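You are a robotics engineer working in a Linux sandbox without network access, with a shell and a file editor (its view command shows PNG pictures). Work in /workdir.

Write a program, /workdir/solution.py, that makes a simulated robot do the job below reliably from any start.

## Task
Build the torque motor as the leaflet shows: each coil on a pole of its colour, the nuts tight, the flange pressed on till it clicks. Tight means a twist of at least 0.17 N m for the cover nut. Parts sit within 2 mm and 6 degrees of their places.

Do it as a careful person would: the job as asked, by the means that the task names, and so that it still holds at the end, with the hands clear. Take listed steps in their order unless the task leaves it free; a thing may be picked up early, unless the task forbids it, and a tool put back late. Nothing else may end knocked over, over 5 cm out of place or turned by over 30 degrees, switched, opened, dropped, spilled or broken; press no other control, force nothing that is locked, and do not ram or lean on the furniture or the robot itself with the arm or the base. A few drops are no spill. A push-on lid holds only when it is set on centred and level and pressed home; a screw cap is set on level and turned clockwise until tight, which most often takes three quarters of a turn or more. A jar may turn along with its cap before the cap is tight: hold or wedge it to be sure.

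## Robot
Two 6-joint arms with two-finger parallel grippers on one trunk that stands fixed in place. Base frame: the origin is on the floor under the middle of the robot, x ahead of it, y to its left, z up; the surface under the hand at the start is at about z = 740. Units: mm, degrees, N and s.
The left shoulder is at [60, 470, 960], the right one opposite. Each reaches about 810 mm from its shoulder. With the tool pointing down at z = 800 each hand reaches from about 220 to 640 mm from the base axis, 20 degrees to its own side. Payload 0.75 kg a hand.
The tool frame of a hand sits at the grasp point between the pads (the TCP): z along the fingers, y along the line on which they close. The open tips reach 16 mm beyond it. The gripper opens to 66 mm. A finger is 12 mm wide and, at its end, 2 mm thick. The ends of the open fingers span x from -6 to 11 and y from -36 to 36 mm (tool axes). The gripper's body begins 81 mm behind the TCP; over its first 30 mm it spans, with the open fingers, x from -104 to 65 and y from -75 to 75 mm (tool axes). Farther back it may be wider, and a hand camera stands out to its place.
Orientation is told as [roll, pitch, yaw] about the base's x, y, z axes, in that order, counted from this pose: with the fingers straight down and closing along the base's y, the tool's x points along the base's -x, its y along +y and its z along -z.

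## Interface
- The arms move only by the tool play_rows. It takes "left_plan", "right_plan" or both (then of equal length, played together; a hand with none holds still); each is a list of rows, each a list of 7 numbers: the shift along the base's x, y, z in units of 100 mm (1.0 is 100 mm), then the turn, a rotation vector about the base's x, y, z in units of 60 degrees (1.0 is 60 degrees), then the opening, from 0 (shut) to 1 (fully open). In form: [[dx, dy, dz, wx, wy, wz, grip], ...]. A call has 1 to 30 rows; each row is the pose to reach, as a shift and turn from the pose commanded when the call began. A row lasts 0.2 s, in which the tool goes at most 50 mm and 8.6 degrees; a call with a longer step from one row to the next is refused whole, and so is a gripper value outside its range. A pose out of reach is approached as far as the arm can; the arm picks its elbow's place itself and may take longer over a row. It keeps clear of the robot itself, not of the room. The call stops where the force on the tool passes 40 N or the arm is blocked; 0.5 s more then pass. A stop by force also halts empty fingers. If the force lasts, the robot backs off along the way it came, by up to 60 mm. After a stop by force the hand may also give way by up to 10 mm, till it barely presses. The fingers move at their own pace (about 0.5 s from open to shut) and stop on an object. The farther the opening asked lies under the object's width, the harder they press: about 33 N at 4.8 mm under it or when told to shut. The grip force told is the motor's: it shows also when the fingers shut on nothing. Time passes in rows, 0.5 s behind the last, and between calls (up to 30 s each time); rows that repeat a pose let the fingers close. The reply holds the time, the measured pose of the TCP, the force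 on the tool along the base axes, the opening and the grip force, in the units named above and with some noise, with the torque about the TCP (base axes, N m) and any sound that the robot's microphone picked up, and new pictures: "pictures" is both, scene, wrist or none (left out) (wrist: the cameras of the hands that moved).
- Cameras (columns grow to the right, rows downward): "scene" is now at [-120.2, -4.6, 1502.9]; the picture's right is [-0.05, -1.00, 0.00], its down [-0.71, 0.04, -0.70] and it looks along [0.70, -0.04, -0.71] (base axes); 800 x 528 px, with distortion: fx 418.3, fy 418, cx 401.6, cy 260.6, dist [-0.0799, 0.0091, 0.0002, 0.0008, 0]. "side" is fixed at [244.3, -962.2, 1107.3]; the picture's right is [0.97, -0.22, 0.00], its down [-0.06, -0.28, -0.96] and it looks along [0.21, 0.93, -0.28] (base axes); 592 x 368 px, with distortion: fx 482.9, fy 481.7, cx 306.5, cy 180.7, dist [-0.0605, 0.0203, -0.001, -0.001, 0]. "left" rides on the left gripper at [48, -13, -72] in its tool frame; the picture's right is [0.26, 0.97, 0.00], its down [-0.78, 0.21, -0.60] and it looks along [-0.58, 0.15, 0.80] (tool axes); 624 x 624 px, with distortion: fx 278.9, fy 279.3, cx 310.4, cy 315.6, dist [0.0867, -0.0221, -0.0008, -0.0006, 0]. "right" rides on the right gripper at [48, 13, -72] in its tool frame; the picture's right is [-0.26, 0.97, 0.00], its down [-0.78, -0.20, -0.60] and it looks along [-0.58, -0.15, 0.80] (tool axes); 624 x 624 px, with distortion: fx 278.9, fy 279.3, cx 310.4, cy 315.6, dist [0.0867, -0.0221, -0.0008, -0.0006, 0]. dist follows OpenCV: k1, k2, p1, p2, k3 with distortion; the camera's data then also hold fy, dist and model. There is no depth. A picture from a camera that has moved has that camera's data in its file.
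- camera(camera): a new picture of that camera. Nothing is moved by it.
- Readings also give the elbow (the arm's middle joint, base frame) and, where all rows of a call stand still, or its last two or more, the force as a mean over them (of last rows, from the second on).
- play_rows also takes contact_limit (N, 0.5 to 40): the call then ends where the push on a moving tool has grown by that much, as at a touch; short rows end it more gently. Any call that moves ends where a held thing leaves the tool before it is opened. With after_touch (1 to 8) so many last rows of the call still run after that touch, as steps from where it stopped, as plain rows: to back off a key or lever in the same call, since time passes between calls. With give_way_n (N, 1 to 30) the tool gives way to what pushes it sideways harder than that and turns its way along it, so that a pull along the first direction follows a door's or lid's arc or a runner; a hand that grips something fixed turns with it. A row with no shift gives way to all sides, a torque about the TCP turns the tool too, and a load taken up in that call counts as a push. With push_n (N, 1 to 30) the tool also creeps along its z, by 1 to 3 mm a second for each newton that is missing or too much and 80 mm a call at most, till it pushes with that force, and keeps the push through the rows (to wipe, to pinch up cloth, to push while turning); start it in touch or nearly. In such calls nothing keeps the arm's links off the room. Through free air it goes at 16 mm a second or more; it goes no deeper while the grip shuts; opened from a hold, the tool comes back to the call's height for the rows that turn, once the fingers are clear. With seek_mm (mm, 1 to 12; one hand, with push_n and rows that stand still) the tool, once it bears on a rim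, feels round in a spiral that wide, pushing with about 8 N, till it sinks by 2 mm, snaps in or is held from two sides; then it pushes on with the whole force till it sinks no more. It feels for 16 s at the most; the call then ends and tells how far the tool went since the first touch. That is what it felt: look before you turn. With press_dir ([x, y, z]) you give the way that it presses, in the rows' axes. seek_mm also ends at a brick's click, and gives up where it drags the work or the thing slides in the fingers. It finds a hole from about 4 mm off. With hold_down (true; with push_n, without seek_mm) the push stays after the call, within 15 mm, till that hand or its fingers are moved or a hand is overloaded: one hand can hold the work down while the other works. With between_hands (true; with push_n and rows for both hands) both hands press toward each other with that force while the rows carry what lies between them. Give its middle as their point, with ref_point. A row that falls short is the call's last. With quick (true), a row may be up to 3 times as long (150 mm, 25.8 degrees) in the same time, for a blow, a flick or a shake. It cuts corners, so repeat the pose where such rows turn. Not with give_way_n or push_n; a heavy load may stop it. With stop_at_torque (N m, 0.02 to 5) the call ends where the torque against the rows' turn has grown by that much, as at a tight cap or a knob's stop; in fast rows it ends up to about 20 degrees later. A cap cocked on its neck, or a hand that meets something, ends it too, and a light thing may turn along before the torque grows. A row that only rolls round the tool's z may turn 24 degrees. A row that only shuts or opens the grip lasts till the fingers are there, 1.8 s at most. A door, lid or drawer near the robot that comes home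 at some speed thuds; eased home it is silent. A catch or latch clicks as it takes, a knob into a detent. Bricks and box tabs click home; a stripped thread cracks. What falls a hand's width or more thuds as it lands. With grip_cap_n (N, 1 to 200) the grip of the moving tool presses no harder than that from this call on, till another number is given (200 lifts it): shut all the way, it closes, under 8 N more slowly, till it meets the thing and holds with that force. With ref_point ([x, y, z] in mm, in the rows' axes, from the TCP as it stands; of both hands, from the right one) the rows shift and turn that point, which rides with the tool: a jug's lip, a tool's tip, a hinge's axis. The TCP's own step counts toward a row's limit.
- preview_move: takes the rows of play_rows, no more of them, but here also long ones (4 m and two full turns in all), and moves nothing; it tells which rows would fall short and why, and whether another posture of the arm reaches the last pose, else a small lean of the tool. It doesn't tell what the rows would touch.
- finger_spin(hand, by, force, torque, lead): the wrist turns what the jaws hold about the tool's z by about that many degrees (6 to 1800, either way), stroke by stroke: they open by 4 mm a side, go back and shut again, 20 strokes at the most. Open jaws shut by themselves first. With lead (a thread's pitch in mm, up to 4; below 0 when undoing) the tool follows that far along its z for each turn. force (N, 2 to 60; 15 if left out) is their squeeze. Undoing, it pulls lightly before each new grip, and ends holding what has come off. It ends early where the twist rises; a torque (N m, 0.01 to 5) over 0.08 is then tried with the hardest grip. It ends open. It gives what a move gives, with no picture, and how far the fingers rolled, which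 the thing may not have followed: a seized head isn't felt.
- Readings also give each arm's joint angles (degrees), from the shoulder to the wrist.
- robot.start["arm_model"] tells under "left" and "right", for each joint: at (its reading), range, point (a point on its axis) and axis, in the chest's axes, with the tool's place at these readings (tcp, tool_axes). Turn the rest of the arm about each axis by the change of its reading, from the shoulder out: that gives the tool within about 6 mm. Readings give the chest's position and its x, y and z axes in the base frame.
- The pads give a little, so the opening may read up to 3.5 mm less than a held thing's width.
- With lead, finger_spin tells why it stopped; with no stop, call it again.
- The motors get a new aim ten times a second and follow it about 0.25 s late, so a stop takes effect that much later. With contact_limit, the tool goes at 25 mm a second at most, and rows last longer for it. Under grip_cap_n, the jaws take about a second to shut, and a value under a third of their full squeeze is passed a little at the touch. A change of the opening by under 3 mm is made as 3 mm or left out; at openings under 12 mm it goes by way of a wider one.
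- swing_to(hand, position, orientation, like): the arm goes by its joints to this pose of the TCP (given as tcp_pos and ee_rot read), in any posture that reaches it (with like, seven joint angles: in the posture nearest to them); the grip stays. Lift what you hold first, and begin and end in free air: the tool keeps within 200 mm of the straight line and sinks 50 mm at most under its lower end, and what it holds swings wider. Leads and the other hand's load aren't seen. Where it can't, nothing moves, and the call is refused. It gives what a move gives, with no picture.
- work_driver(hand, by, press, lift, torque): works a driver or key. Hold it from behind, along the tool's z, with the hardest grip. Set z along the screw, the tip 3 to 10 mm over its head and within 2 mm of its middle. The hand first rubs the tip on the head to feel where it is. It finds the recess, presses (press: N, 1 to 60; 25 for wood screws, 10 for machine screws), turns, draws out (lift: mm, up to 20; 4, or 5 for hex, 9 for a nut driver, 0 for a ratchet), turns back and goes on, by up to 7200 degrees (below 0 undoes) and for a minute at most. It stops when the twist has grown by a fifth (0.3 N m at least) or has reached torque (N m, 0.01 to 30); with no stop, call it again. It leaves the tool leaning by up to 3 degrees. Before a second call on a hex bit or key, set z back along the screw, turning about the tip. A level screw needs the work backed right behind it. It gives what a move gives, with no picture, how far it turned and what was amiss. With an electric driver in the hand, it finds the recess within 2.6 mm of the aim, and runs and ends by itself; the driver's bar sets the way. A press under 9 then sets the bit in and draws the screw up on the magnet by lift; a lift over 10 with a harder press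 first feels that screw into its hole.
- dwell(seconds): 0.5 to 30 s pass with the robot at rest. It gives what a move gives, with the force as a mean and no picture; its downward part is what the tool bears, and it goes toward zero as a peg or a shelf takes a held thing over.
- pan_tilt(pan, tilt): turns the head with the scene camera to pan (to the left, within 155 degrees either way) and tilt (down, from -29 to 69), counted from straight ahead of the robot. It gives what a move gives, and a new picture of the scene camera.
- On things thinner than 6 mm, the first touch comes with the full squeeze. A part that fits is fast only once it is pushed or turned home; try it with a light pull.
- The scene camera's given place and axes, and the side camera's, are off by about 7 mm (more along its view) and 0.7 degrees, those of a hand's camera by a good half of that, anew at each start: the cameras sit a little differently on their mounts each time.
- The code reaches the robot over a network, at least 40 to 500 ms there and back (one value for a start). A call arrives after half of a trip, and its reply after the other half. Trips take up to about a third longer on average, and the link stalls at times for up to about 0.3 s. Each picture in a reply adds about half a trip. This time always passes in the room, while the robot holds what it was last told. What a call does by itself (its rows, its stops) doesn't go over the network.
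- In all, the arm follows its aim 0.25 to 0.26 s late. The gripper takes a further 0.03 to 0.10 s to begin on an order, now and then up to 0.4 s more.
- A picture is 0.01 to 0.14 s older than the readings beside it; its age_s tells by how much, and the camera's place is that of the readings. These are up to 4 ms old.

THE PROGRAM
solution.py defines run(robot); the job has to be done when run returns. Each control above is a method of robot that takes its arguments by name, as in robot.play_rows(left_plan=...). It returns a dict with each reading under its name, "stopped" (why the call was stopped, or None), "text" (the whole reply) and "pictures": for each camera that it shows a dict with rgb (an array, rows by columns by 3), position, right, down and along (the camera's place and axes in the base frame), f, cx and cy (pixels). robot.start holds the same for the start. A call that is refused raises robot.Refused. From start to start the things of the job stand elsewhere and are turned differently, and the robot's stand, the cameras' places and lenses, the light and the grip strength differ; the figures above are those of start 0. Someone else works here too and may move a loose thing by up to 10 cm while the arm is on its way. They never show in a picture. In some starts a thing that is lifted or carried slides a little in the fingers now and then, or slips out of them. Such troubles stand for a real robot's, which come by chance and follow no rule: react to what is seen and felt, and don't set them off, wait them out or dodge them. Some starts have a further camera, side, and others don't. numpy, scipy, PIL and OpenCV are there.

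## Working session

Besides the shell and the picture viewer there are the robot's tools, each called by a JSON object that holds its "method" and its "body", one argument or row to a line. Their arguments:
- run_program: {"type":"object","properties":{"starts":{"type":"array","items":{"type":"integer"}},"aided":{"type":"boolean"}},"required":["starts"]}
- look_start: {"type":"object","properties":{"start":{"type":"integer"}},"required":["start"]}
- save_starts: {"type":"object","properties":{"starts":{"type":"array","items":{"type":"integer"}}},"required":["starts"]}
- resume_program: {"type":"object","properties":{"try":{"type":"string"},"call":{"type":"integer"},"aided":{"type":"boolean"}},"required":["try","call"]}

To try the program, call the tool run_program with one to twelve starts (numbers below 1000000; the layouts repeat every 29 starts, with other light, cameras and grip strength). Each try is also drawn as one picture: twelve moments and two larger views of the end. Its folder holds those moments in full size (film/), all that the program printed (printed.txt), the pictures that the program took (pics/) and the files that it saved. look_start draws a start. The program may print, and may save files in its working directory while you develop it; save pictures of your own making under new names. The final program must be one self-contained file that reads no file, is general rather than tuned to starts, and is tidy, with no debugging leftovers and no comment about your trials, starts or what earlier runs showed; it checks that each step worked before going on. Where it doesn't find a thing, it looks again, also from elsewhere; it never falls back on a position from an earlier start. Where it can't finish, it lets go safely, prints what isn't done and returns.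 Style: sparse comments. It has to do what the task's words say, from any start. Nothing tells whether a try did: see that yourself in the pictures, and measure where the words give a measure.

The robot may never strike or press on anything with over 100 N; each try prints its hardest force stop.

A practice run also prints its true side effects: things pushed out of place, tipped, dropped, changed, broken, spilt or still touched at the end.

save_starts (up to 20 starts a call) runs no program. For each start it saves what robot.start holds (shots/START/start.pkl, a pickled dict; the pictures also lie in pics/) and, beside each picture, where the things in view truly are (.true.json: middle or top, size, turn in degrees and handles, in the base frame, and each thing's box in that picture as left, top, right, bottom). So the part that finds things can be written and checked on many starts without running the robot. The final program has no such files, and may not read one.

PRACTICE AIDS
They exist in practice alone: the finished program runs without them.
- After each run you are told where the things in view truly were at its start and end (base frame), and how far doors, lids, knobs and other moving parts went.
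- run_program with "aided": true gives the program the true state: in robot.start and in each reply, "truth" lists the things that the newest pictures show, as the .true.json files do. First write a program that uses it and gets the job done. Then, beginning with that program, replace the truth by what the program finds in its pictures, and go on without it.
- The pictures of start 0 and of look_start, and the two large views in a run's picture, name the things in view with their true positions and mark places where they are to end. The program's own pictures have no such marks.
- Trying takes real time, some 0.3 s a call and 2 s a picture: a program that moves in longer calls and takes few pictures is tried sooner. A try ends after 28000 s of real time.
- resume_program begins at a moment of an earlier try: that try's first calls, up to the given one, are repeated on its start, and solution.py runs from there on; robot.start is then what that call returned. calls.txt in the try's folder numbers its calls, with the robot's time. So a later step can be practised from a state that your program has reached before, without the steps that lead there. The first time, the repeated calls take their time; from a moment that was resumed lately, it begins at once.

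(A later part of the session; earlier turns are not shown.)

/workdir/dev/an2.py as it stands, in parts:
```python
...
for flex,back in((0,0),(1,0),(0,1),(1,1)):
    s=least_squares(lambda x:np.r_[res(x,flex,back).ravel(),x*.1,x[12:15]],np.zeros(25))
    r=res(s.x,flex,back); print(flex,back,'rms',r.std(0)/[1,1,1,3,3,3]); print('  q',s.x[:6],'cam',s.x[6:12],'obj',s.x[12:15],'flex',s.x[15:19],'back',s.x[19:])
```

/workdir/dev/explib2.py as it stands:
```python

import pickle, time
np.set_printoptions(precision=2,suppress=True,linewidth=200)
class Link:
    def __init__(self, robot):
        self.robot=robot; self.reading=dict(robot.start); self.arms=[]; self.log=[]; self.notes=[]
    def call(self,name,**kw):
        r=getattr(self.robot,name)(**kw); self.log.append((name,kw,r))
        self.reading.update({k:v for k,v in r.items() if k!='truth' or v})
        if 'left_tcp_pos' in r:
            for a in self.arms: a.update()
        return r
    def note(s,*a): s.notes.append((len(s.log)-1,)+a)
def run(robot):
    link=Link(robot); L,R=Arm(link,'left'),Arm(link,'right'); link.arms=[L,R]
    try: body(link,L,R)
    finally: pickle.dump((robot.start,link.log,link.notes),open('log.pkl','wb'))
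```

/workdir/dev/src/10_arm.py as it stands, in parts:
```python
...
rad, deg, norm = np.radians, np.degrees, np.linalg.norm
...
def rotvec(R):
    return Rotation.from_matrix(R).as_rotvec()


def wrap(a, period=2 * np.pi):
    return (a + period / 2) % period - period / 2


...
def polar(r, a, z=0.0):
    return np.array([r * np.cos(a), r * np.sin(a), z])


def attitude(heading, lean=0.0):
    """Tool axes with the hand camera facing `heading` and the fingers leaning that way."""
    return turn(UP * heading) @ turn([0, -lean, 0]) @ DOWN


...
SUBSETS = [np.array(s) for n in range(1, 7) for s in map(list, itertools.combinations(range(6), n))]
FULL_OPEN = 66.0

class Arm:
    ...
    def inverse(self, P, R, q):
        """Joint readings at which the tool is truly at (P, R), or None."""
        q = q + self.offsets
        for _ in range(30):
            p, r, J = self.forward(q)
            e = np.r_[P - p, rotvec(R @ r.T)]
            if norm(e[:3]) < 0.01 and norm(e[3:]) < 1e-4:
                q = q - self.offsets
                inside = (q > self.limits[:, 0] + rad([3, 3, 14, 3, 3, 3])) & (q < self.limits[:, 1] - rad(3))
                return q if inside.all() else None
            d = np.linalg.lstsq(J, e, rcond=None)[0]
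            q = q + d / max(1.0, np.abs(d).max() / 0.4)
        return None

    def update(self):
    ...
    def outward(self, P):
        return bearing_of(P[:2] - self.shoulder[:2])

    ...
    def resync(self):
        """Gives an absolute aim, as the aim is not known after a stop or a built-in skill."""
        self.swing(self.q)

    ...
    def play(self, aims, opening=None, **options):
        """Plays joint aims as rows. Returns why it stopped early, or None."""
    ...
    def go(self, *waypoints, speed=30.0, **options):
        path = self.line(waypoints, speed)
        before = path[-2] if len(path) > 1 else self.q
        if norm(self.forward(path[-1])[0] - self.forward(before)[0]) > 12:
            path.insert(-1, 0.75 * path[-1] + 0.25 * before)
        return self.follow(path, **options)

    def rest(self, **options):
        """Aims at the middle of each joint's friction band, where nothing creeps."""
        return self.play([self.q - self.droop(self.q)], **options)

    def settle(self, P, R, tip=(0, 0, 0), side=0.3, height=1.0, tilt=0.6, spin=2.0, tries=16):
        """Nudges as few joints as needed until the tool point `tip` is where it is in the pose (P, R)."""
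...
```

```bash
cd /workdir; sed -e 's/x\*.1,x\[12:15\]\]/x*.1,x[12:15]*3,x[9:12]*2]/' dev/an2.py > /tmp/an2b.py; python /tmp/an2b.py | sed -n 2,5p
python - <<'E'
import re
s=open('/workdir/dev/src/10_arm.py').read()
s=s.replace('''            if norm(e[:3]) < 0.01 and norm(e[3:]) < 1e-4:''','''            if norm(e[:3]) < 0.02 and norm(e[3:]) < (1e-4 if n < 15 else 0.03):''').replace("for _ in range(30):\n            p, r, J","for n in range(30):\n            p, r, J")
s=s.replace('''            d = np.linalg.lstsq(J, e, rcond=None)[0]
            q = q + d / max''','''            d = np.linalg.solve(J.T @ (J * WEIGHTS[:, None]) + 30 * np.eye(6), J.T @ (e * WEIGHTS))
            q = q + d / max''').replace("FULL_OPEN = 66.0","WEIGHTS = np.array([1, 1, 1, 1e4, 1e4, 1e4])\nFULL_OPEN = 66.0")
open('/workdir/dev/src/10_arm.py','w').write(s)
E
cat > /tmp/body.py <<'E'
def body(link,L,R):
    for A in(L,R): A.resync()
    R.offsets=rad([0.62,0.6,-1.03,-1.84,1.52,3.8]); R.update(); A=R
    def say(tag):
        r=link.reading; print(tag,'P',A.P,'tilt',deg(rotvec(A.R@attitude(A.heading).T)),'open',r['right_opening'],'gf',r['right_grip_force'],'F',r['right_force'],'|',r['text'].split('\n')[0][:150] if r['stopped'] or 'sound' in r['text'] else '')
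    def truth(n,near,cam='right'):
        r=link.call('camera',camera=cam); link.note('look',n); tr=[t for t in r['truth'] if t['name']==n]
        if not tr: print('no',n); return np.array(near,float)
        t=min(tr,key=lambda t:norm(np.array(t['centre'][:2])-near[:2])); print('   truth',n,t['centre'],t['yaw'],t['tilt']); return np.array(t['centre'])
    def grip(op,**kw):
        A.play([A.aim],op,**kw); A.play([A.aim]*2,**kw)
    L.go((np.array([330,400,950.]),attitude(0)))
    # close-ups
    for n,c,views in(('cover nut',[622,-169],[(0,25,45),(0,40,45),(0,20,60)]),('output flange',[632,-84],[(0,35,45),(0,45,45),(0,35,65)]),('red coil',[294,-125],[(0,0,70),(0,0,48),(60,0,48),(0,20,48),(0,-20,48)])):
        c=np.array(c,float); o=A.outward(c); A.go((A.P*[1,1,0]+[0,0,880],A.R),(np.r_[c,870]-polar(30,o),attitude(o,rad(views[0][1])))); c=truth(n,c)
        for yaw,lean,dz in views:
            try: A.go((np.r_[c[:2],740+dz],attitude(o+rad(yaw),rad(lean))))
            except Trouble as e: print(e); continue
            A.rest(); truth(n,c)
    Rr=attitude(o); A.go((np.r_[c[:2],790],Rr),opening=46); A.settle(np.r_[c[:2],790],Rr,side=1,height=2); A.go((np.r_[c[:2],764],Rr),speed=8); A.settle(np.r_[c[:2],764],Rr,side=1); say('down'); truth('red coil',c)
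    grip(0,grip_cap_n=15); say('shut'); truth('red coil',c); print(link.reading['text'])
    A.go((np.r_[c[:2],860],Rr)); say('up'); truth('red coil',c)
    s=truth('motor stator',np.array([466,-78]),'scene'); a=rad(-96); p=s*[1,1,0]+polar(46,a)
    Rr=attitude(wrap(a+np.pi/2)); A.go((p+[0,0,860],Rr),(p+[0,0,812],Rr)); ok=A.settle(p+[0,0,812],Rr); say(f'over {ok} {p}'); truth('red coil',p)
    for z in(806,802,798,790,782,776):
        A.go((p+[0,0,z],Rr),speed=3); say(f'z {z}'); truth('red coil',p)
    grip(40); say('opened'); truth('red coil',p); A.go((p+[0,0,850],Rr)); truth('red coil',p)
    o=A.outward(s); Rr=attitude(o); c=s*[1,1,0]
    A.go((c+[0,0,850],Rr),opening=30); A.go((c+[0,0,830],Rr)); A.settle(c+[0,0,830],Rr,side=1,height=2); A.go((c+[0,0,801],Rr),speed=8); A.settle(c+[0,0,801],Rr,side=1,height=2); say('at shaft'); truth('motor stator',c)
    grip(0,grip_cap_n=200); say('shut'); truth('motor stator',c)
    for z in(810,820,835,850):
        A.go((c+[0,0,z],Rr),speed=5,learn=False); say(f'z {z}'); truth('motor stator',c)
    c=c+[-30,20,0]
    A.go((c+[0,0,850],Rr),speed=10,learn=False); say('moved'); truth('motor stator',c)
    A.go((c+[0,0,798],Rr),speed=6,learn=False); say('down'); truth('motor stator',c)
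    grip(30); say('opened'); A.go((c+[0,0,870],Rr)); truth('motor stator',c)
E
cat dev/src/10_arm.py dev/explib2.py /tmp/body.py > solution.py
```

```text
0 0 rms [0.32 0.51 0.77 0.12 0.08 0.06]
  q [ 0.46  0.91 -1.46 -1.87  1.57  3.7 ] cam [ 1.63  0.01 -2.57  0.05  0.1   0.08] obj [-0.44 -0.37 -0.37] flex [0. 0. 0. 0.] back [0. 0. 0. 0. 0. 0.]
1 0 rms [0.3  0.4  0.45 0.11 0.08 0.03]
  q [ 0.44  2.59 -2.62 -1.94  1.56  3.59] cam [ 1.78  0.19 -3.26  0.08  0.12  0.1 ] obj [-0.2  -0.15 -0.27] flex [-1.54  1.13 -0.07 -0.21] back [0. 0. 0. 0. 0. 0.]
```

{"method": "run_program", "body": {
  "starts": [0],
  "aided": true
}}

```text
start 0: the program ran to its end; ended at 121 s after 108 calls; force stops 1, the hardest at 40 N; side effects: none; picture: runs/010_start0/film.png
truly, at the start (base frame, mm): motor stator middle [466.0, -78.0, 776.0], turned -96.0 degrees; red coil middle [294.0, -125.0, 752.0], turned 9.0 degrees; yellow coil middle [286.0, 25.0, 752.0], turned 116.0 degrees; blue coil middle [597.0, 82.0, 752.0], turned -95.0 degrees; red coil middle [554.0, 196.0, 752.0], turned -66.0 degrees; yellow coil middle [477.0, 59.0, 752.0], turned 175.0 degrees; blue coil middle [337.0, 82.0, 752.0], turned -31.0 degrees; ball bearing middle [436.0, 218.0, 745.0], turned 1.0 degrees; magnet rotor middle [336.0, -270.0, 761.0], turned -173.0 degrees; motor cover middle [547.0, -330.0, 750.0], turned -102.0 degrees; output flange middle [632.0, -84.0, 747.0], turned -3.0 degrees; cover nut middle [401.0, 58.0, 749.0], turned -72.0 degrees; cover nut middle [622.0, -169.0, 749.0], turned -144.0 degrees; cover nut middle [409.0, 132.0, 749.0], turned 145.0 degrees; green plug middle [430.0, -618.0, 747.0], turned 1.0 degrees
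truly, at the end (base frame, mm): motor stator middle [460.0, -83.0, 776.0], turned -94.0 degrees; red coil middle [477.0, -132.0, 771.0], turned -94.0 degrees; yellow coil middle [286.0, 25.0, 752.0], turned 116.0 degrees; blue coil middle [597.0, 82.0, 752.0], turned -95.0 degrees; red coil middle [554.0, 196.0, 752.0], turned -66.0 degrees; yellow coil middle [477.0, 59.0, 752.0], turned 175.0 degrees; blue coil middle [337.0, 82.0, 752.0], turned -31.0 degrees; ball bearing middle [436.0, 218.0, 745.0], turned 1.0 degrees; magnet rotor middle [336.0, -270.0, 761.0], turned -173.0 degrees; motor cover middle [547.0, -330.0, 750.0], turned -102.0 degrees; output flange middle [632.0, -84.0, 747.0], turned -3.0 degrees; cover nut middle [401.0, 58.0, 749.0], turned -72.0 degrees; cover nut middle [622.0, -169.0, 749.0], turned -144.0 degrees; cover nut middle [409.0, 132.0, 749.0], turned 145.0 degrees; leaflet middle [778.0, -66.0, 873.0], turned -90.0 degrees
| 
   truth red coil [465.0, -125.0, 801.0] -53.0 0
z 806 P [ 461.66 -123.85  806.36] tilt [ 0.1 -0.   0. ] open 29.0 gf 15.9 F [-0.7, -0.5, 3.5] | 
   truth red coil [466.0, -124.0, 795.0] -53.0 0
z 802 P [ 462.54 -123.23  805.34] tilt [ 0.29 -0.21 -0.  ] open 29.0 gf 15.9 F [3.2, 1.9, 8.4] | 
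   truth red coil [466.0, -124.0, 794.0] -53.0 0
z 798 P [ 463.68 -122.72  804.8 ] tilt [ 0.52 -0.59 -0.  ] open 29.0 gf 17.0 F [4.0, 1.7, 11.6] | 
   truth red coil [468.0, -123.0, 793.0] -53.0 4
z 790 P [ 465.   -124.26  795.57] tilt [ 0.44 -0.81 -0.  ] open 29.0 gf 14.7 F [-5.7, -5.9, 9.3] | 
   truth red coil [472.0, -125.0, 785.0] -71.0 53
z 782 P [ 466.27 -124.1   793.04] tilt [ 0.55 -1.04 -0.01] open 29.0 gf 14.9 F [-5.5, -7.5, 15.3] | 
   truth red coil [475.0, -125.0, 782.0] -78.0 63
z 776 P [ 469.29 -125.69  781.5 ] tilt [ 0.42 -1.04 -0.  ] open 29.0 gf 15.3 F [-9.0, -10.5, 10.7] | 
   truth red coil [480.0, -127.0, 771.0] -96.0 90
opened P [ 462.86 -123.97  771.63] tilt [-0.21  0.09 -0.  ] open 39.9 gf 0.1 F [1.2, -0.5, 6.8] | 
   truth red coil [480.0, -127.0, 771.0] -96.0 90
   truth red coil [480.0, -127.0, 771.0] -96.0 90
at shaft P [465.77 -77.13 800.9 ] tilt [-0.03  0.15  0.  ] open 29.0 gf 0.1 F [-0.4, -1.2, 4.8] | 
   truth motor stator [466.0, -78.0, 776.0] -96.0 0
shut P [465.37 -76.41 800.61] tilt [0.01 0.09 0.  ] open 11.5 gf 32.8 F [4.7, 4.5, 6.9] | 
   truth motor stator [466.0, -78.0, 776.0] -96.0 0
z 810 P [465.06 -76.53 801.02] tilt [0.04 0.07 0.  ] open 11.5 gf 33.1 F [13.7, 13.7, -15.1] | 
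   truth motor stator [466.0, -78.0, 776.0] -96.0 0
z 820 P [461.54 -79.2  803.  ] tilt [-0.96  1.03  0.  ] open 11.9 gf 33.5 F [-10.7, -7.9, -19.7] | 
   truth motor stator [462.0, -81.0, 776.0] -95.0 0
z 835 P [459.83 -80.77 810.09] tilt [-1.68  1.95  0.  ] open 11.5 gf 32.8 F [-3.5, -2.8, -22.7] | 
   truth motor stator [461.0, -82.0, 776.0] -94.0 0
z 850 P [457.98 -82.21 815.07] tilt [-2.46  2.6   0.  ] open 11.5 gf 33.2 F [3.7, 3.5, -27.0] | 
   truth motor stator [460.0, -83.0, 776.0] -94.0 0
moved P [457.36 -82.42 814.97] tilt [-2.64  1.33 -0.02] open 11.5 gf 33.0 F [-15.7, -14.2, -4.7] | time_s: 113.5
   truth motor stator [460.0, -83.0, 776.0] -94.0 0
down P [464.22 -76.85 798.92] tilt [-0.84  0.35 -0.  ] open 11.5 gf 32.8 F [-2.1, -2.6, 31.5] | 
   truth motor stator [460.0, -83.0, 776.0] -94.0 0
opened P [462.11 -79.16 773.24] tilt [-1.79  0.7  -0.01] open 29.7 gf 0.1 F [2.5, 0.7, 3.5] | 
   truth motor stator [460.0, -83.0, 776.0] -94.0 0
```

```bash
cd /workdir; head -60 runs/010_start0/printed.txt | cut -c1-220; ls runs/010_start0/pics | tr '\n' ' '
```

```text
   truth cover nut [622.0, -169.0, 749.0] -144.0 0
   truth cover nut [622.0, -169.0, 749.0] -144.0 0
   truth cover nut [622.0, -169.0, 749.0] -144.0 0
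   truth cover nut [622.0, -169.0, 749.0] -144.0 0
   truth output flange [632.0, -84.0, 747.0] -3.0 0
   truth output flange [632.0, -84.0, 747.0] -3.0 0
   truth output flange [632.0, -84.0, 747.0] -3.0 0
   truth output flange [632.0, -84.0, 747.0] -3.0 0
   truth red coil [294.0, -125.0, 752.0] 9.0 0
   truth red coil [294.0, -125.0, 752.0] 9.0 0
   truth red coil [294.0, -125.0, 752.0] 9.0 0
   truth red coil [294.0, -125.0, 752.0] 9.0 0
   truth red coil [294.0, -125.0, 752.0] 9.0 0
   truth red coil [294.0, -125.0, 752.0] 9.0 0
down P [ 293.18 -125.    764.96] tilt [-0.02  0.11  0.  ] open 45.8 gf 0.0 F [1.5, 2.2, 4.4] | 
   truth red coil [294.0, -125.0, 752.0] 9.0 0
shut P [ 292.47 -125.5   763.37] tilt [-0.07  0.19  0.  ] open 29.0 gf 12.4 F [-0.1, 0.6, 5.9] | 
   truth red coil [295.0, -125.0, 752.0] 9.0 0
taken
up P [ 292.36 -125.62  860.06] tilt [-0.28  0.1  -0.  ] open 29.0 gf 12.2 F [0.5, -0.4, -9.0] | 
   truth red coil [295.0, -126.0, 848.0] 9.0 0
   truth motor stator [466.0, -78.0, 776.0] -96.0 0
over True [ 461.19 -123.75    0.  ] P [ 461.15 -123.95  812.11] tilt [0.06 0.08 0.  ] open 29.0 gf 15.7 F [1.3, 2.2, 4.9] | 
   truth red coil [465.0, -125.0, 801.0] -53.0 0
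z 806 P [ 461.66 -123.85  806.36] tilt [ 0.1 -0.   0. ] open 29.0 gf 15.9 F [-0.7, -0.5, 3.5] | 
   truth red coil [466.0, -124.0, 795.0] -53.0 0
z 802 P [ 462.54 -123.23  805.34] tilt [ 0.29 -0.21 -0.  ] open 29.0 gf 15.9 F [3.2, 1.9, 8.4] | 
   truth red coil [466.0, -124.0, 794.0] -53.0 0
z 798 P [ 463.68 -122.72  804.8 ] tilt [ 0.52 -0.59 -0.  ] open 29.0 gf 17.0 F [4.0, 1.7, 11.6] | 
   truth red coil [468.0, -123.0, 793.0] -53.0 4
z 790 P [ 465.   -124.26  795.57] tilt [ 0.44 -0.81 -0.  ] open 29.0 gf 14.7 F [-5.7, -5.9, 9.3] | 
   truth red coil [472.0, -125.0, 785.0] -71.0 53
z 782 P [ 466.27 -124.1   793.04] tilt [ 0.55 -1.04 -0.01] open 29.0 gf 14.9 F [-5.5, -7.5, 15.3] | 
   truth red coil [475.0, -125.0, 782.0] -78.0 63
z 776 P [ 469.29 -125.69  781.5 ] tilt [ 0.42 -1.04 -0.  ] open 29.0 gf 15.3 F [-9.0, -10.5, 10.7] | 
   truth red coil [480.0, -127.0, 771.0] -96.0 90
opened P [ 462.86 -123.97  771.63] tilt [-0.21  0.09 -0.  ] open 39.9 gf 0.1 F [1.2, -0.5, 6.8] | 
   truth red coil [480.0, -127.0, 771.0] -96.0 90
   truth red coil [480.0, -127.0, 771.0] -96.0 90
at shaft P [465.77 -77.13 800.9 ] tilt [-0.03  0.15  0.  ] open 29.0 gf 0.1 F [-0.4, -1.2, 4.8] | 
   truth motor stator [466.0, -78.0, 776.0] -96.0 0
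shut P [465.37 -76.41 800.61] tilt [0.01 0.09 0.  ] open 11.5 gf 32.8 F [4.7, 4.5, 6.9] | 
   truth motor stator [466.0, -78.0, 776.0] -96.0 0
z 810 P [465.06 -76.53 801.02] tilt [0.04 0.07 0.  ] open 11.5 gf 33.1 F [13.7, 13.7, -15.1] | 
   truth motor stator [466.0, -78.0, 776.0] -96.0 0
z 820 P [461.54 -79.2  803.  ] tilt [-0.96  1.03  0.  ] open 11.9 gf 33.5 F [-10.7, -7.9, -19.7] | 
   truth motor stator [462.0, -81.0, 776.0] -95.0 0
z 835 P [459.83 -80.77 810.09] tilt [-1.68  1.95  0.  ] open 11.5 gf 32.8 F [-3.5, -2.8, -22.7] | 
   truth motor stator [461.0, -82.0, 776.0] -94.0 0
z 850 P [457.98 -82.21 815.07] tilt [-2.46  2.6   0.  ] open 11.5 gf 33.2 F [3.7, 3.5, -27.0] | 
   truth motor stator [460.0, -83.0, 776.0] -94.0 0
moved P [457.36 -82.42 814.97] tilt [-2.64  1.33 -0.02] open 11.5 gf 33.0 F [-15.7, -14.2, -4.7] | time_s: 113.5
   truth motor stator [460.0, -83.0, 776.0] -94.0 0
down P [464.22 -76.85 798.92] tilt [-0.84  0.35 -0.  ] open 11.5 gf 32.8 F [-2.1, -2.6, 31.5] | 
   truth motor stator [460.0, -83.0, 776.0] -94.0 0
opened P [462.11 -79.16 773.24] tilt [-1.79  0.7  -0.01] open 29.7 gf 0.1 F [2.5, 0.7, 3.5] | 
   truth motor stator [460.0, -83.0, 776.0] -94.0 0
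000_left.json 000_left.png 000_right.json 000_right.png 000_scene.json 000_scene.png 000_side.json 000_side.png 006_right.json 006_right.png 010_right.json 010_right.png 013_right.json 013_right.png 017_right.json 017_right.png 019_right.json 019_right.png 023_right.json 023_right.png 026_right.json 026_right.png 030_right.json 030_right.png 033_right.json 033_right.png 036_right.json 036_right.png 040_right.json 040_right.png 043_right.json 043_right.png 047_right.json 047_right.png 050_right.json 050_right.png 055_right.json 055_right.png 059_right.json 059_right.png 061_right.json 061_right.png 062_scene.json 062_scene.png 077_right.json 077_right.png 079_right.json 079_right.png 082_right.json 082_right.png 084_right.json 084_right.png 086_right.json 086_right.png 089_right.json 089_right.png 091_right.json 091_right.png 095_right.json 095_right.png 097_right.json 097_right.png 105_right.json 105_right.png 109_right.json 109_right.png 111_right.json 111_right.png 113_right.json 113_right.png 116_right.json 116_right.png 118_right.json 118_right.png 120_right.json 120_right.png 123_right.json 123_right.png 127_right.json 127_right.png 
```

View /workdir/runs/010_start0/film.png

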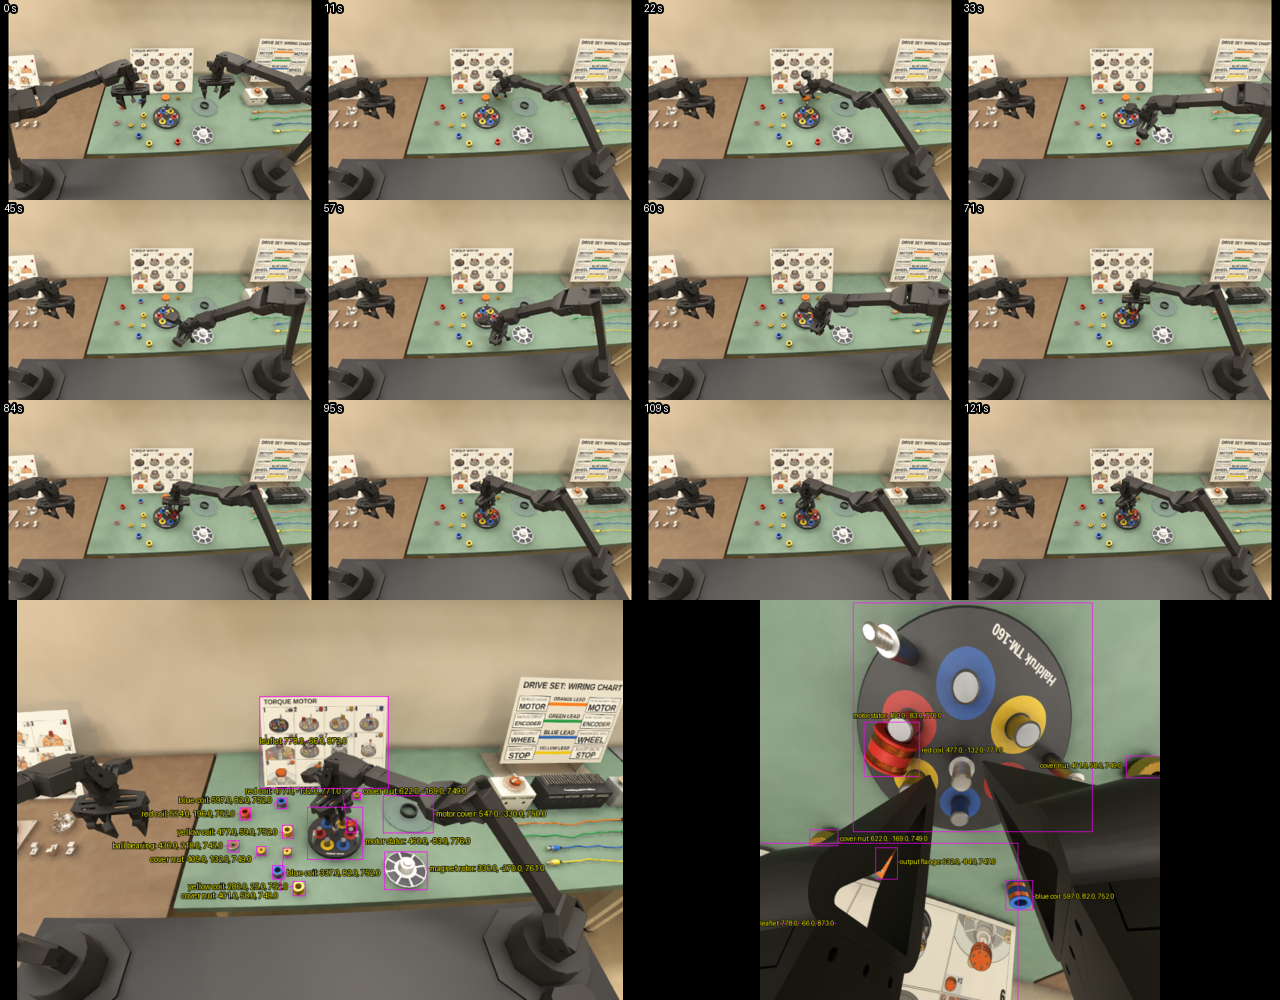

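```bash
cd /workdir; python - <<'E'
import cv2,numpy as np,json
fs=['010','013','017','023','026','030','036','040','043','047','050','055']
out=[]
for f in fs:
    im=cv2.imread(f'runs/010_start0/pics/{f}_right.png')
    out.append(im[200:440,250:490])
rows=[np.hstack(out[i:i+4]) for i in range(0,12,4)]
cv2.imwrite('/tmp/c.png',cv2.resize(np.vstack(rows),None,fx=1.4,fy=1.4,interpolation=cv2.INTER_CUBIC))
import pickle
L=pickle.load(open('dev/layouts.pkl','rb'))
for s in range(29):
    t=[t for t in L[s] if t['name']=='motor stator'][0]; c=np.array(t['centre'][:2])
    d=[np.hypot(*(c-[60,y])) for y in(470,-470)]
    st=[c+70*np.array([np.cos(a),np.sin(a)]) for a in np.radians(t['yaw']+90+120*np.arange(3))]
    print(s,c,np.round(d),[int(min(np.hypot(*(p-[60,y])) for y in(470,-470))) for p in st])
E
```

```text
0 [466. -78.] [682. 564.] [611, 591, 495]
1 [519. -97.] [729. 591.] [635, 521, 623]
2 [472. 111.] [546. 712.] [595, 478, 572]
3 [491. 113.] [560. 725.] [614, 494, 576]
4 [473. -68.] [678. 576.] [629, 596, 509]
5 [488. -39.] [665. 607.] [657, 596, 539]
6 [ 581. -113.] [782. 632.] [578, 697, 624]
7 [449.  96.] [540. 687.] [590, 472, 562]
8 [460. -53.] [658. 578.] [629, 588, 510]
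9 [ 564. -126.] [781. 610.] [556, 604, 675]
10 [ 468. -118.] [716. 539.] [492, 606, 524]
11 [540. -31.] [694. 650.] [707, 624, 586]
12 [504.  20.] [632. 661.] [574, 628, 633]
13 [453. 175.] [491. 755.] [553, 432, 495]
14 [535.  16.] [657. 680.] [678, 629, 620]
15 [585. -50.] [739. 672.] [654, 735, 627]
16 [433. -58.] [646. 556.] [522, 525, 625]
17 [ 462. -144.] [734. 518.] [570, 537, 451]
18 [512. 134.] [563. 754.] [603, 598, 493]
19 [ 474. -159.] [753. 518.] [458, 522, 579]
20 [486.  24.] [617. 652.] [662, 547, 585]
21 [535.  63.] [626. 714.] [680, 559, 642]
22 [615. -68.] [773. 685.] [722, 615, 720]
23 [462. -26.] [638. 599.] [632, 568, 566]
24 [ 475. -201.] [789. 495.] [555, 501, 434]
25 [571.  -4.] [697. 692.] [662, 627, 703]
26 [ 518. -167.] [785. 549.] [607, 560, 486]
27 [501.   2.] [643. 646.] [686, 573, 580]
28 [465.  22.] [604. 637.] [652, 535, 568]
```

View /tmp/c.png

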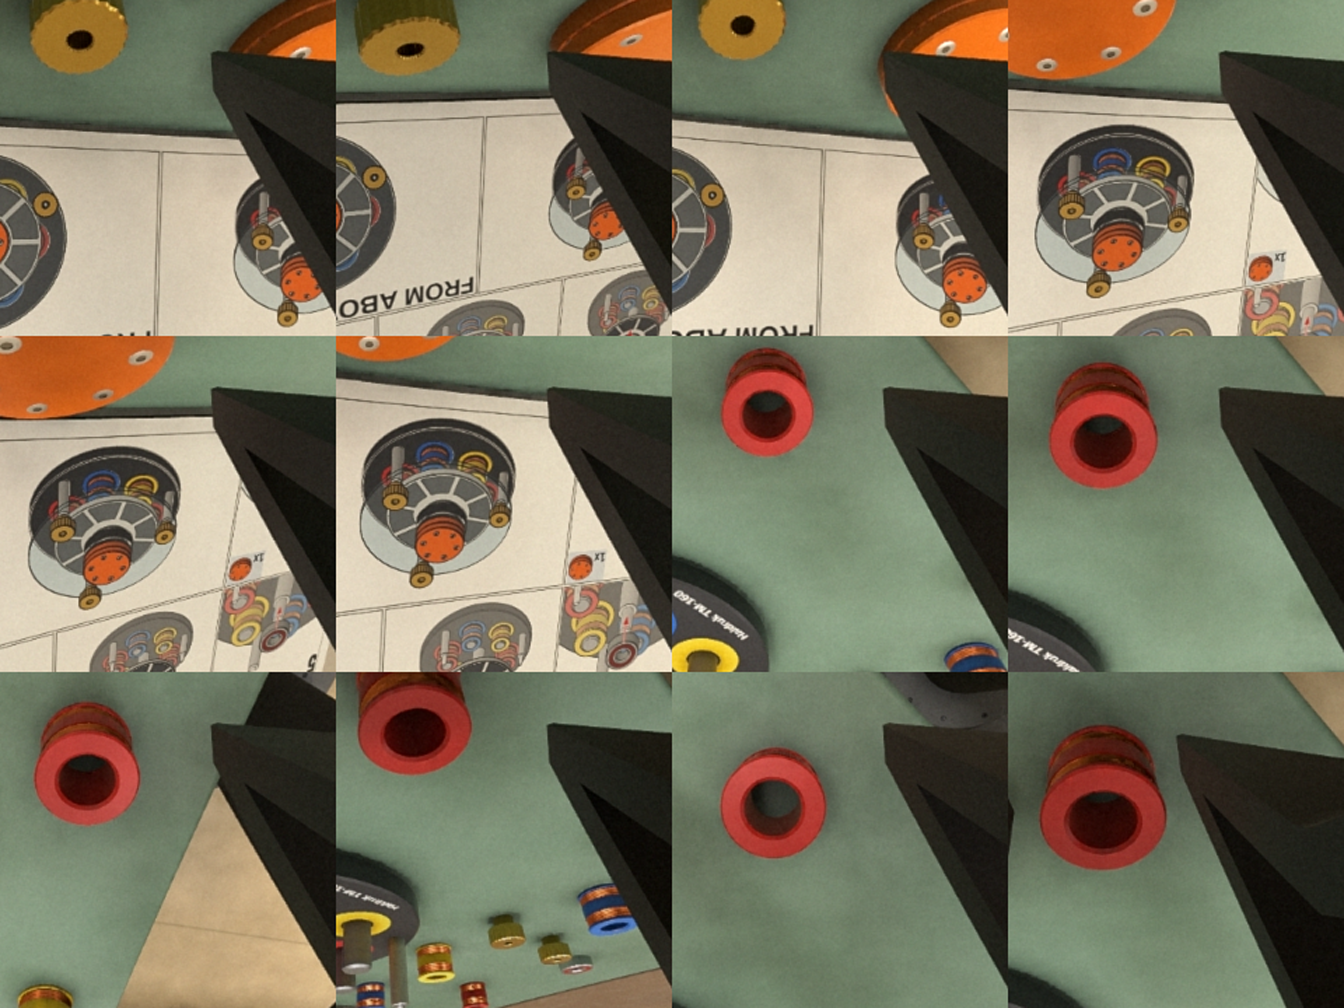

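```bash
cd /workdir; cat > /tmp/head.py <<'E'
def body(link,L,R):
    for A in(L,R): A.resync()
    R.offsets=rad([0.4,0.91,-1.46,-1.87,1.57,3.7]); R.update(); A=R
    out=open('out.txt','w'); pr=lambda *a:print(*a,file=out,flush=True)
    def say(tag):
        r=link.reading; pr(tag,'P',A.P,'tilt',deg(rotvec(A.R@attitude(A.heading).T))[:2],'open',r['right_opening'],'gf',r['right_grip_force'],'F',r['right_force'],'T',r['right_ft_torque'],'|',r['stopped'] or '',[l for l in r['text'].split('\n') if 'sound' in l or 'click' in l])
    def truth(n,near,cam='right'):
        r=link.call('camera',camera=cam); link.note('look',n); tr=[t for t in r['truth'] if t['name']==n]
        if not tr: pr('no',n); return np.array(near,float)
        t=min(tr,key=lambda t:norm(np.array(t['centre'][:2])-near[:2])); pr('   truth',n,t['centre'],t['yaw'],t['tilt']); return np.array(t['centre'])
    def grip(op,**kw):
        A.play([A.aim],op,**kw); A.play([A.aim]*2,**kw)
    L.go((np.array([330,400,950.]),attitude(0)))
E
cat > /tmp/body.py <<'E'
    s=np.array([466,-78,0.]); o=A.outward(s); Rr=attitude(o); c=s*[1,1,0]
    A.go((c+[0,0,880],Rr),opening=32); A.go((c+[0,0,830],Rr)); A.settle(c+[0,0,830],Rr,side=1,height=2); A.go((c+[0,0,780],Rr),speed=8); A.settle(c+[0,0,780],Rr,side=1,height=2); say('at shaft'); truth('motor stator',c)
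    grip(0,grip_cap_n=200); say('shut'); truth('motor stator',c)
    for k in range(8):
        c=c+polar(15,o+np.pi/2); 
        if A.go((c+[0,0,780],Rr),speed=5,learn=False): say('stop'); A.resync()
        say(f'tang {c}'); truth('motor stator',c)
    c=A.P*[1,1,0]; A.rest(); A.rest(); o=A.outward(c)
    for k in range(8):
        c=c-polar(10,o); 
        if A.go((c+[0,0,780],Rr),speed=5,learn=False): say('stop'); A.resync()
        say(f'rad {c}'); truth('motor stator',c)
    A.rest(); A.rest()
    grip(36); say('opened'); A.go((A.P+[0,0,100],Rr)); truth('motor stator',c)
E
cat dev/src/10_arm.py dev/explib2.py /tmp/head.py /tmp/body.py > solution.py
```

```text
(no output)
```

{"method": "run_program", "body": {
  "starts": [0],
  "aided": true
}}

```text
start 0: the program ran to its end; ended at 80 s after 56 calls; force stops 4, the hardest at 40 N; side effects: none; picture: runs/011_start0/film.png
truly, at the start (base frame, mm): motor stator middle [466.0, -78.0, 776.0], turned -96.0 degrees; red coil middle [294.0, -125.0, 752.0], turned 9.0 degrees; yellow coil middle [286.0, 25.0, 752.0], turned 116.0 degrees; blue coil middle [597.0, 82.0, 752.0], turned -95.0 degrees; red coil middle [554.0, 196.0, 752.0], turned -66.0 degrees; yellow coil middle [477.0, 59.0, 752.0], turned 175.0 degrees; blue coil middle [337.0, 82.0, 752.0], turned -31.0 degrees; ball bearing middle [436.0, 218.0, 745.0], turned 1.0 degrees; magnet rotor middle [336.0, -270.0, 761.0], turned -173.0 degrees; motor cover middle [547.0, -330.0, 750.0], turned -102.0 degrees; output flange middle [632.0, -84.0, 747.0], turned -3.0 degrees; cover nut middle [401.0, 58.0, 749.0], turned -72.0 degrees; cover nut middle [622.0, -169.0, 749.0], turned -144.0 degrees; cover nut middle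 [409.0, 132.0, 749.0], turned 145.0 degrees; green plug middle [430.0, -618.0, 747.0], turned 1.0 degrees
truly, at the end (base frame, mm): motor stator middle [444.0, -83.0, 776.0], turned -100.0 degrees; red coil middle [294.0, -125.0, 752.0], turned 9.0 degrees; yellow coil middle [286.0, 25.0, 752.0], turned 116.0 degrees; blue coil middle [597.0, 82.0, 752.0], turned -95.0 degrees; red coil middle [554.0, 196.0, 752.0], turned -66.0 degrees; yellow coil middle [477.0, 59.0, 752.0], turned 175.0 degrees; blue coil middle [337.0, 82.0, 752.0], turned -31.0 degrees; ball bearing middle [436.0, 218.0, 745.0], turned 1.0 degrees; magnet rotor middle [336.0, -270.0, 761.0], turned -173.0 degrees; motor cover middle [547.0, -330.0, 750.0], turned -102.0 degrees; output flange middle [632.0, -84.0, 747.0], turned -3.0 degrees; cover nut middle [401.0, 58.0, 749.0], turned -72.0 degrees; cover nut middle [622.0, -169.0, 749.0], turned -144.0 degrees; cover nut middle [409.0, 132.0, 749.0], turned 145.0 degrees; leaflet middle [778.0, -66.0, 873.0], turned -90.0 degrees
```

```bash
cd /workdir; cat runs/011_start0/out.txt | cut -c1-250
```

```text
at shaft P [465.88 -78.08 780.14] tilt [-0.01  0.2 ] open 31.8 gf 0.0 F [-2.3, -3.5, 0.5] T [-0.1, 0.25, -0.02] |  []
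   truth motor stator [466.0, -78.0, 776.0] -96.0 0
shut P [466.39 -78.33 780.05] tilt [-0.04  0.07] open 17.5 gf 32.6 F [1.0, -0.3, 0.7] T [-0.18, 0.3, 0.01] |  []
   truth motor stator [465.0, -78.0, 776.0] -96.0 0
tang [455.58 -67.21   0.  ] P [466.1  -77.97 780.11] tilt [-0.55 -0.47] open 17.8 gf 33.3 F [-7.8, -18.0, -3.3] T [0.45, 0.06, 0.18] |  []
   truth motor stator [465.0, -78.0, 776.0] -96.0 0
tang [445.17 -56.41   0.  ] P [466.31 -77.67 780.07] tilt [-1.03 -0.78] open 17.8 gf 33.2 F [4.9, -14.3, 4.2] T [-0.02, 0.57, 0.13] |  []
   truth motor stator [465.0, -78.0, 776.0] -96.0 0
tang [434.75 -45.62   0.  ] P [466.14 -77.37 779.96] tilt [-1.6  -1.22] open 17.8 gf 33.1 F [3.5, -23.5, 4.0] T [0.31, 0.27, 0.12] |  []
   truth motor stator [465.0, -78.0, 776.0] -96.0 0
tang [424.34 -34.83   0.  ] P [466.11 -76.48 779.62] tilt [-2.15 -1.29] open 17.8 gf 33.2 F [1.8, -31.5, 6.3] T [0.02, 0.03, 0.08] |  []
   truth motor stator [465.0, -78.0, 776.0] -96.0 0
stop P [465.15 -75.19 779.86] tilt [-2.46 -1.4 ] open 17.8 gf 32.9 F [-7.2, -7.5, 0.7] T [0.04, 0.21, 0.02] | stopped in row 16 (right hand): the force on the tool passed its limit at 40 N (the readings are from after the stop); the commanded pose is
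tang [413.92 -24.03   0.  ] P [465.39 -75.04 779.85] tilt [-2.42 -1.45] open 17.8 gf 32.8 F [0.5, -1.1, -0.3] T [0.33, 0.16, 0.02] |  []
   truth motor stator [464.0, -76.0, 776.0] -96.0 0
stop P [464.03 -72.89 780.  ] tilt [-2.94 -1.34] open 17.8 gf 33.7 F [-8.4, -9.1, 0.6] T [0.11, 0.1, 0.05] | stopped in row 16 (right hand): the force on the tool passed its limit at 40 N (the readings are from after the stop); the commanded pose is 
tang [403.5  -13.24   0.  ] P [464.26 -72.74 779.98] tilt [-2.89 -1.33] open 17.8 gf 32.7 F [0.1, -1.8, 0.5] T [0.3, 0.18, 0.04] |  []
   truth motor stator [463.0, -74.0, 776.0] -96.0 0
stop P [461.93 -67.66 779.87] tilt [-2.91 -1.34] open 17.8 gf 33.0 F [-11.9, -12.0, -0.1] T [0.12, 0.11, 0.0] | stopped in row 20 (right hand): the force on the tool passed its limit at 40 N (the readings are from after the stop); the commanded pose 
tang [393.09  -2.44   0.  ] P [462.01 -67.67 779.78] tilt [-2.91 -1.35] open 17.8 gf 32.3 F [-0.2, -1.1, -0.1] T [0.07, 0.39, 0.03] |  []
   truth motor stator [461.0, -69.0, 776.0] -95.0 0
stop P [462.01 -66.02 779.87] tilt [-3.46 -1.64] open 18.2 gf 32.8 F [0.7, 0.8, 1.2] T [-0.02, 0.22, 0.01] | stopped in row 16 (right hand): the force on the tool passed its limit at 40 N (the readings are from after the stop); the commanded pose is 
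tang [382.67   8.35   0.  ] P [461.94 -65.98 779.85] tilt [-3.42 -1.62] open 18.2 gf 32.3 F [-1.4, -2.1, -0.5] T [0.1, 0.3, 0.04] |  []
   truth motor stator [460.0, -67.0, 776.0] -95.0 0
rad [454.88 -73.07   0.  ] P [461.01 -67.   780.66] tilt [ 0.83 -1.19] open 17.8 gf 33.1 F [27.4, 27.8, -8.3] T [-0.22, 0.05, 0.05] |  []
   truth motor stator [460.0, -67.0, 776.0] -95.0 0
rad [447.83 -80.16   0.  ] P [459.62 -68.75 780.39] tilt [ 2.14 -2.47] open 17.8 gf 33.4 F [27.2, 27.1, 0.3] T [-0.11, 0.18, -0.01] |  []
   truth motor stator [459.0, -68.0, 776.0] -95.0 0
rad [440.77 -87.25   0.  ] P [454.39 -73.95 780.32] tilt [ 2.36 -2.57] open 17.5 gf 32.8 F [25.4, 24.8, 0.1] T [0.34, -0.28, 0.09] |  []
   truth motor stator [455.0, -73.0, 776.0] -97.0 0
rad [433.72 -94.33   0.  ] P [446.66 -82.18 780.  ] tilt [ 2.05 -2.44] open 17.5 gf 33.1 F [24.4, 23.8, -0.2] T [0.43, -0.21, 0.07] |  []
   truth motor stator [449.0, -79.0, 776.0] -99.0 0
rad [ 426.66 -101.42    0.  ] P [431.64 -96.88 775.2 ] tilt [ 0.13 -0.77] open 0.0 gf 25.6 F [4.0, 4.9, 3.4] T [0.56, -0.36, -0.02] |  []
   truth motor stator [446.0, -82.0, 776.0] -99.0 0
stop P [431.33 -97.11 775.09] tilt [ 0.09 -0.73] open 0.0 gf 26.2 F [-1.7, -0.8, -1.4] T [0.29, -0.17, -0.03] | stopped in row 1 (right hand): the held thing left the tool; the commanded pose is now the measured one []
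rad [ 419.61 -108.51    0.  ] P [431.44 -97.08 775.1 ] tilt [ 0.11 -0.76] open 0.0 gf 25.7 F [3.7, 4.2, 0.5] T [-0.09, 0.25, -0.04] |  []
   truth motor stator [446.0, -82.0, 776.0] -99.0 0
rad [ 412.56 -115.6     0.  ] P [ 413.29 -114.71  778.91] tilt [-0.13 -0.32] open 0.0 gf 25.3 F [14.2, 13.3, -5.8] T [-0.24, 0.14, 0.02] |  []
   truth motor stator [446.0, -82.0, 776.0] -99.0 0
rad [ 405.5  -122.68    0.  ] P [ 411.27 -116.67  780.9 ] tilt [ 0.82 -1.02] open 0.0 gf 25.7 F [21.7, 22.7, -10.7] T [-0.48, 0.31, 0.16] |  []
   truth motor stator [445.0, -83.0, 776.0] -100.0 0
opened P [ 414.74 -120.18  781.71] tilt [ 0.8  -1.05] open 16.8 gf 0.0 F [-1.7, -3.7, -1.5] T [0.09, -0.13, -0.08] |  []
   truth motor stator [444.0, -83.0, 776.0] -100.0 0
```

```bash
cd /workdir
python - <<'E'
import pickle,cv2,numpy as np
st,log,notes=pickle.load(open('runs/009_start12/log.pkl','rb'))
ims=[]
for n in notes:
    r=log[n[0]][2]; p=r['pictures'][n[2]]; ims.append((n[3],p['rgb'][...,::-1]))
print([i[0] for i in ims])
sel=[1,4,6,8,11,12]
cv2.imwrite('/tmp/c.png',np.vstack([np.hstack([ims[i][1][0:420,62:562] for i in sel[k:k+3]]) for k in(0,3)]))
E
```

```text
['magnet rotor', 'magnet rotor', 'magnet rotor', 'magnet rotor', 'magnet rotor', 'magnet rotor', 'magnet rotor', 'motor cover', 'motor cover', 'motor cover', 'motor cover', 'motor cover', 'motor cover', 'motor cover', 'ball bearing', 'ball bearing', 'ball bearing', 'ball bearing', 'ball bearing']
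```

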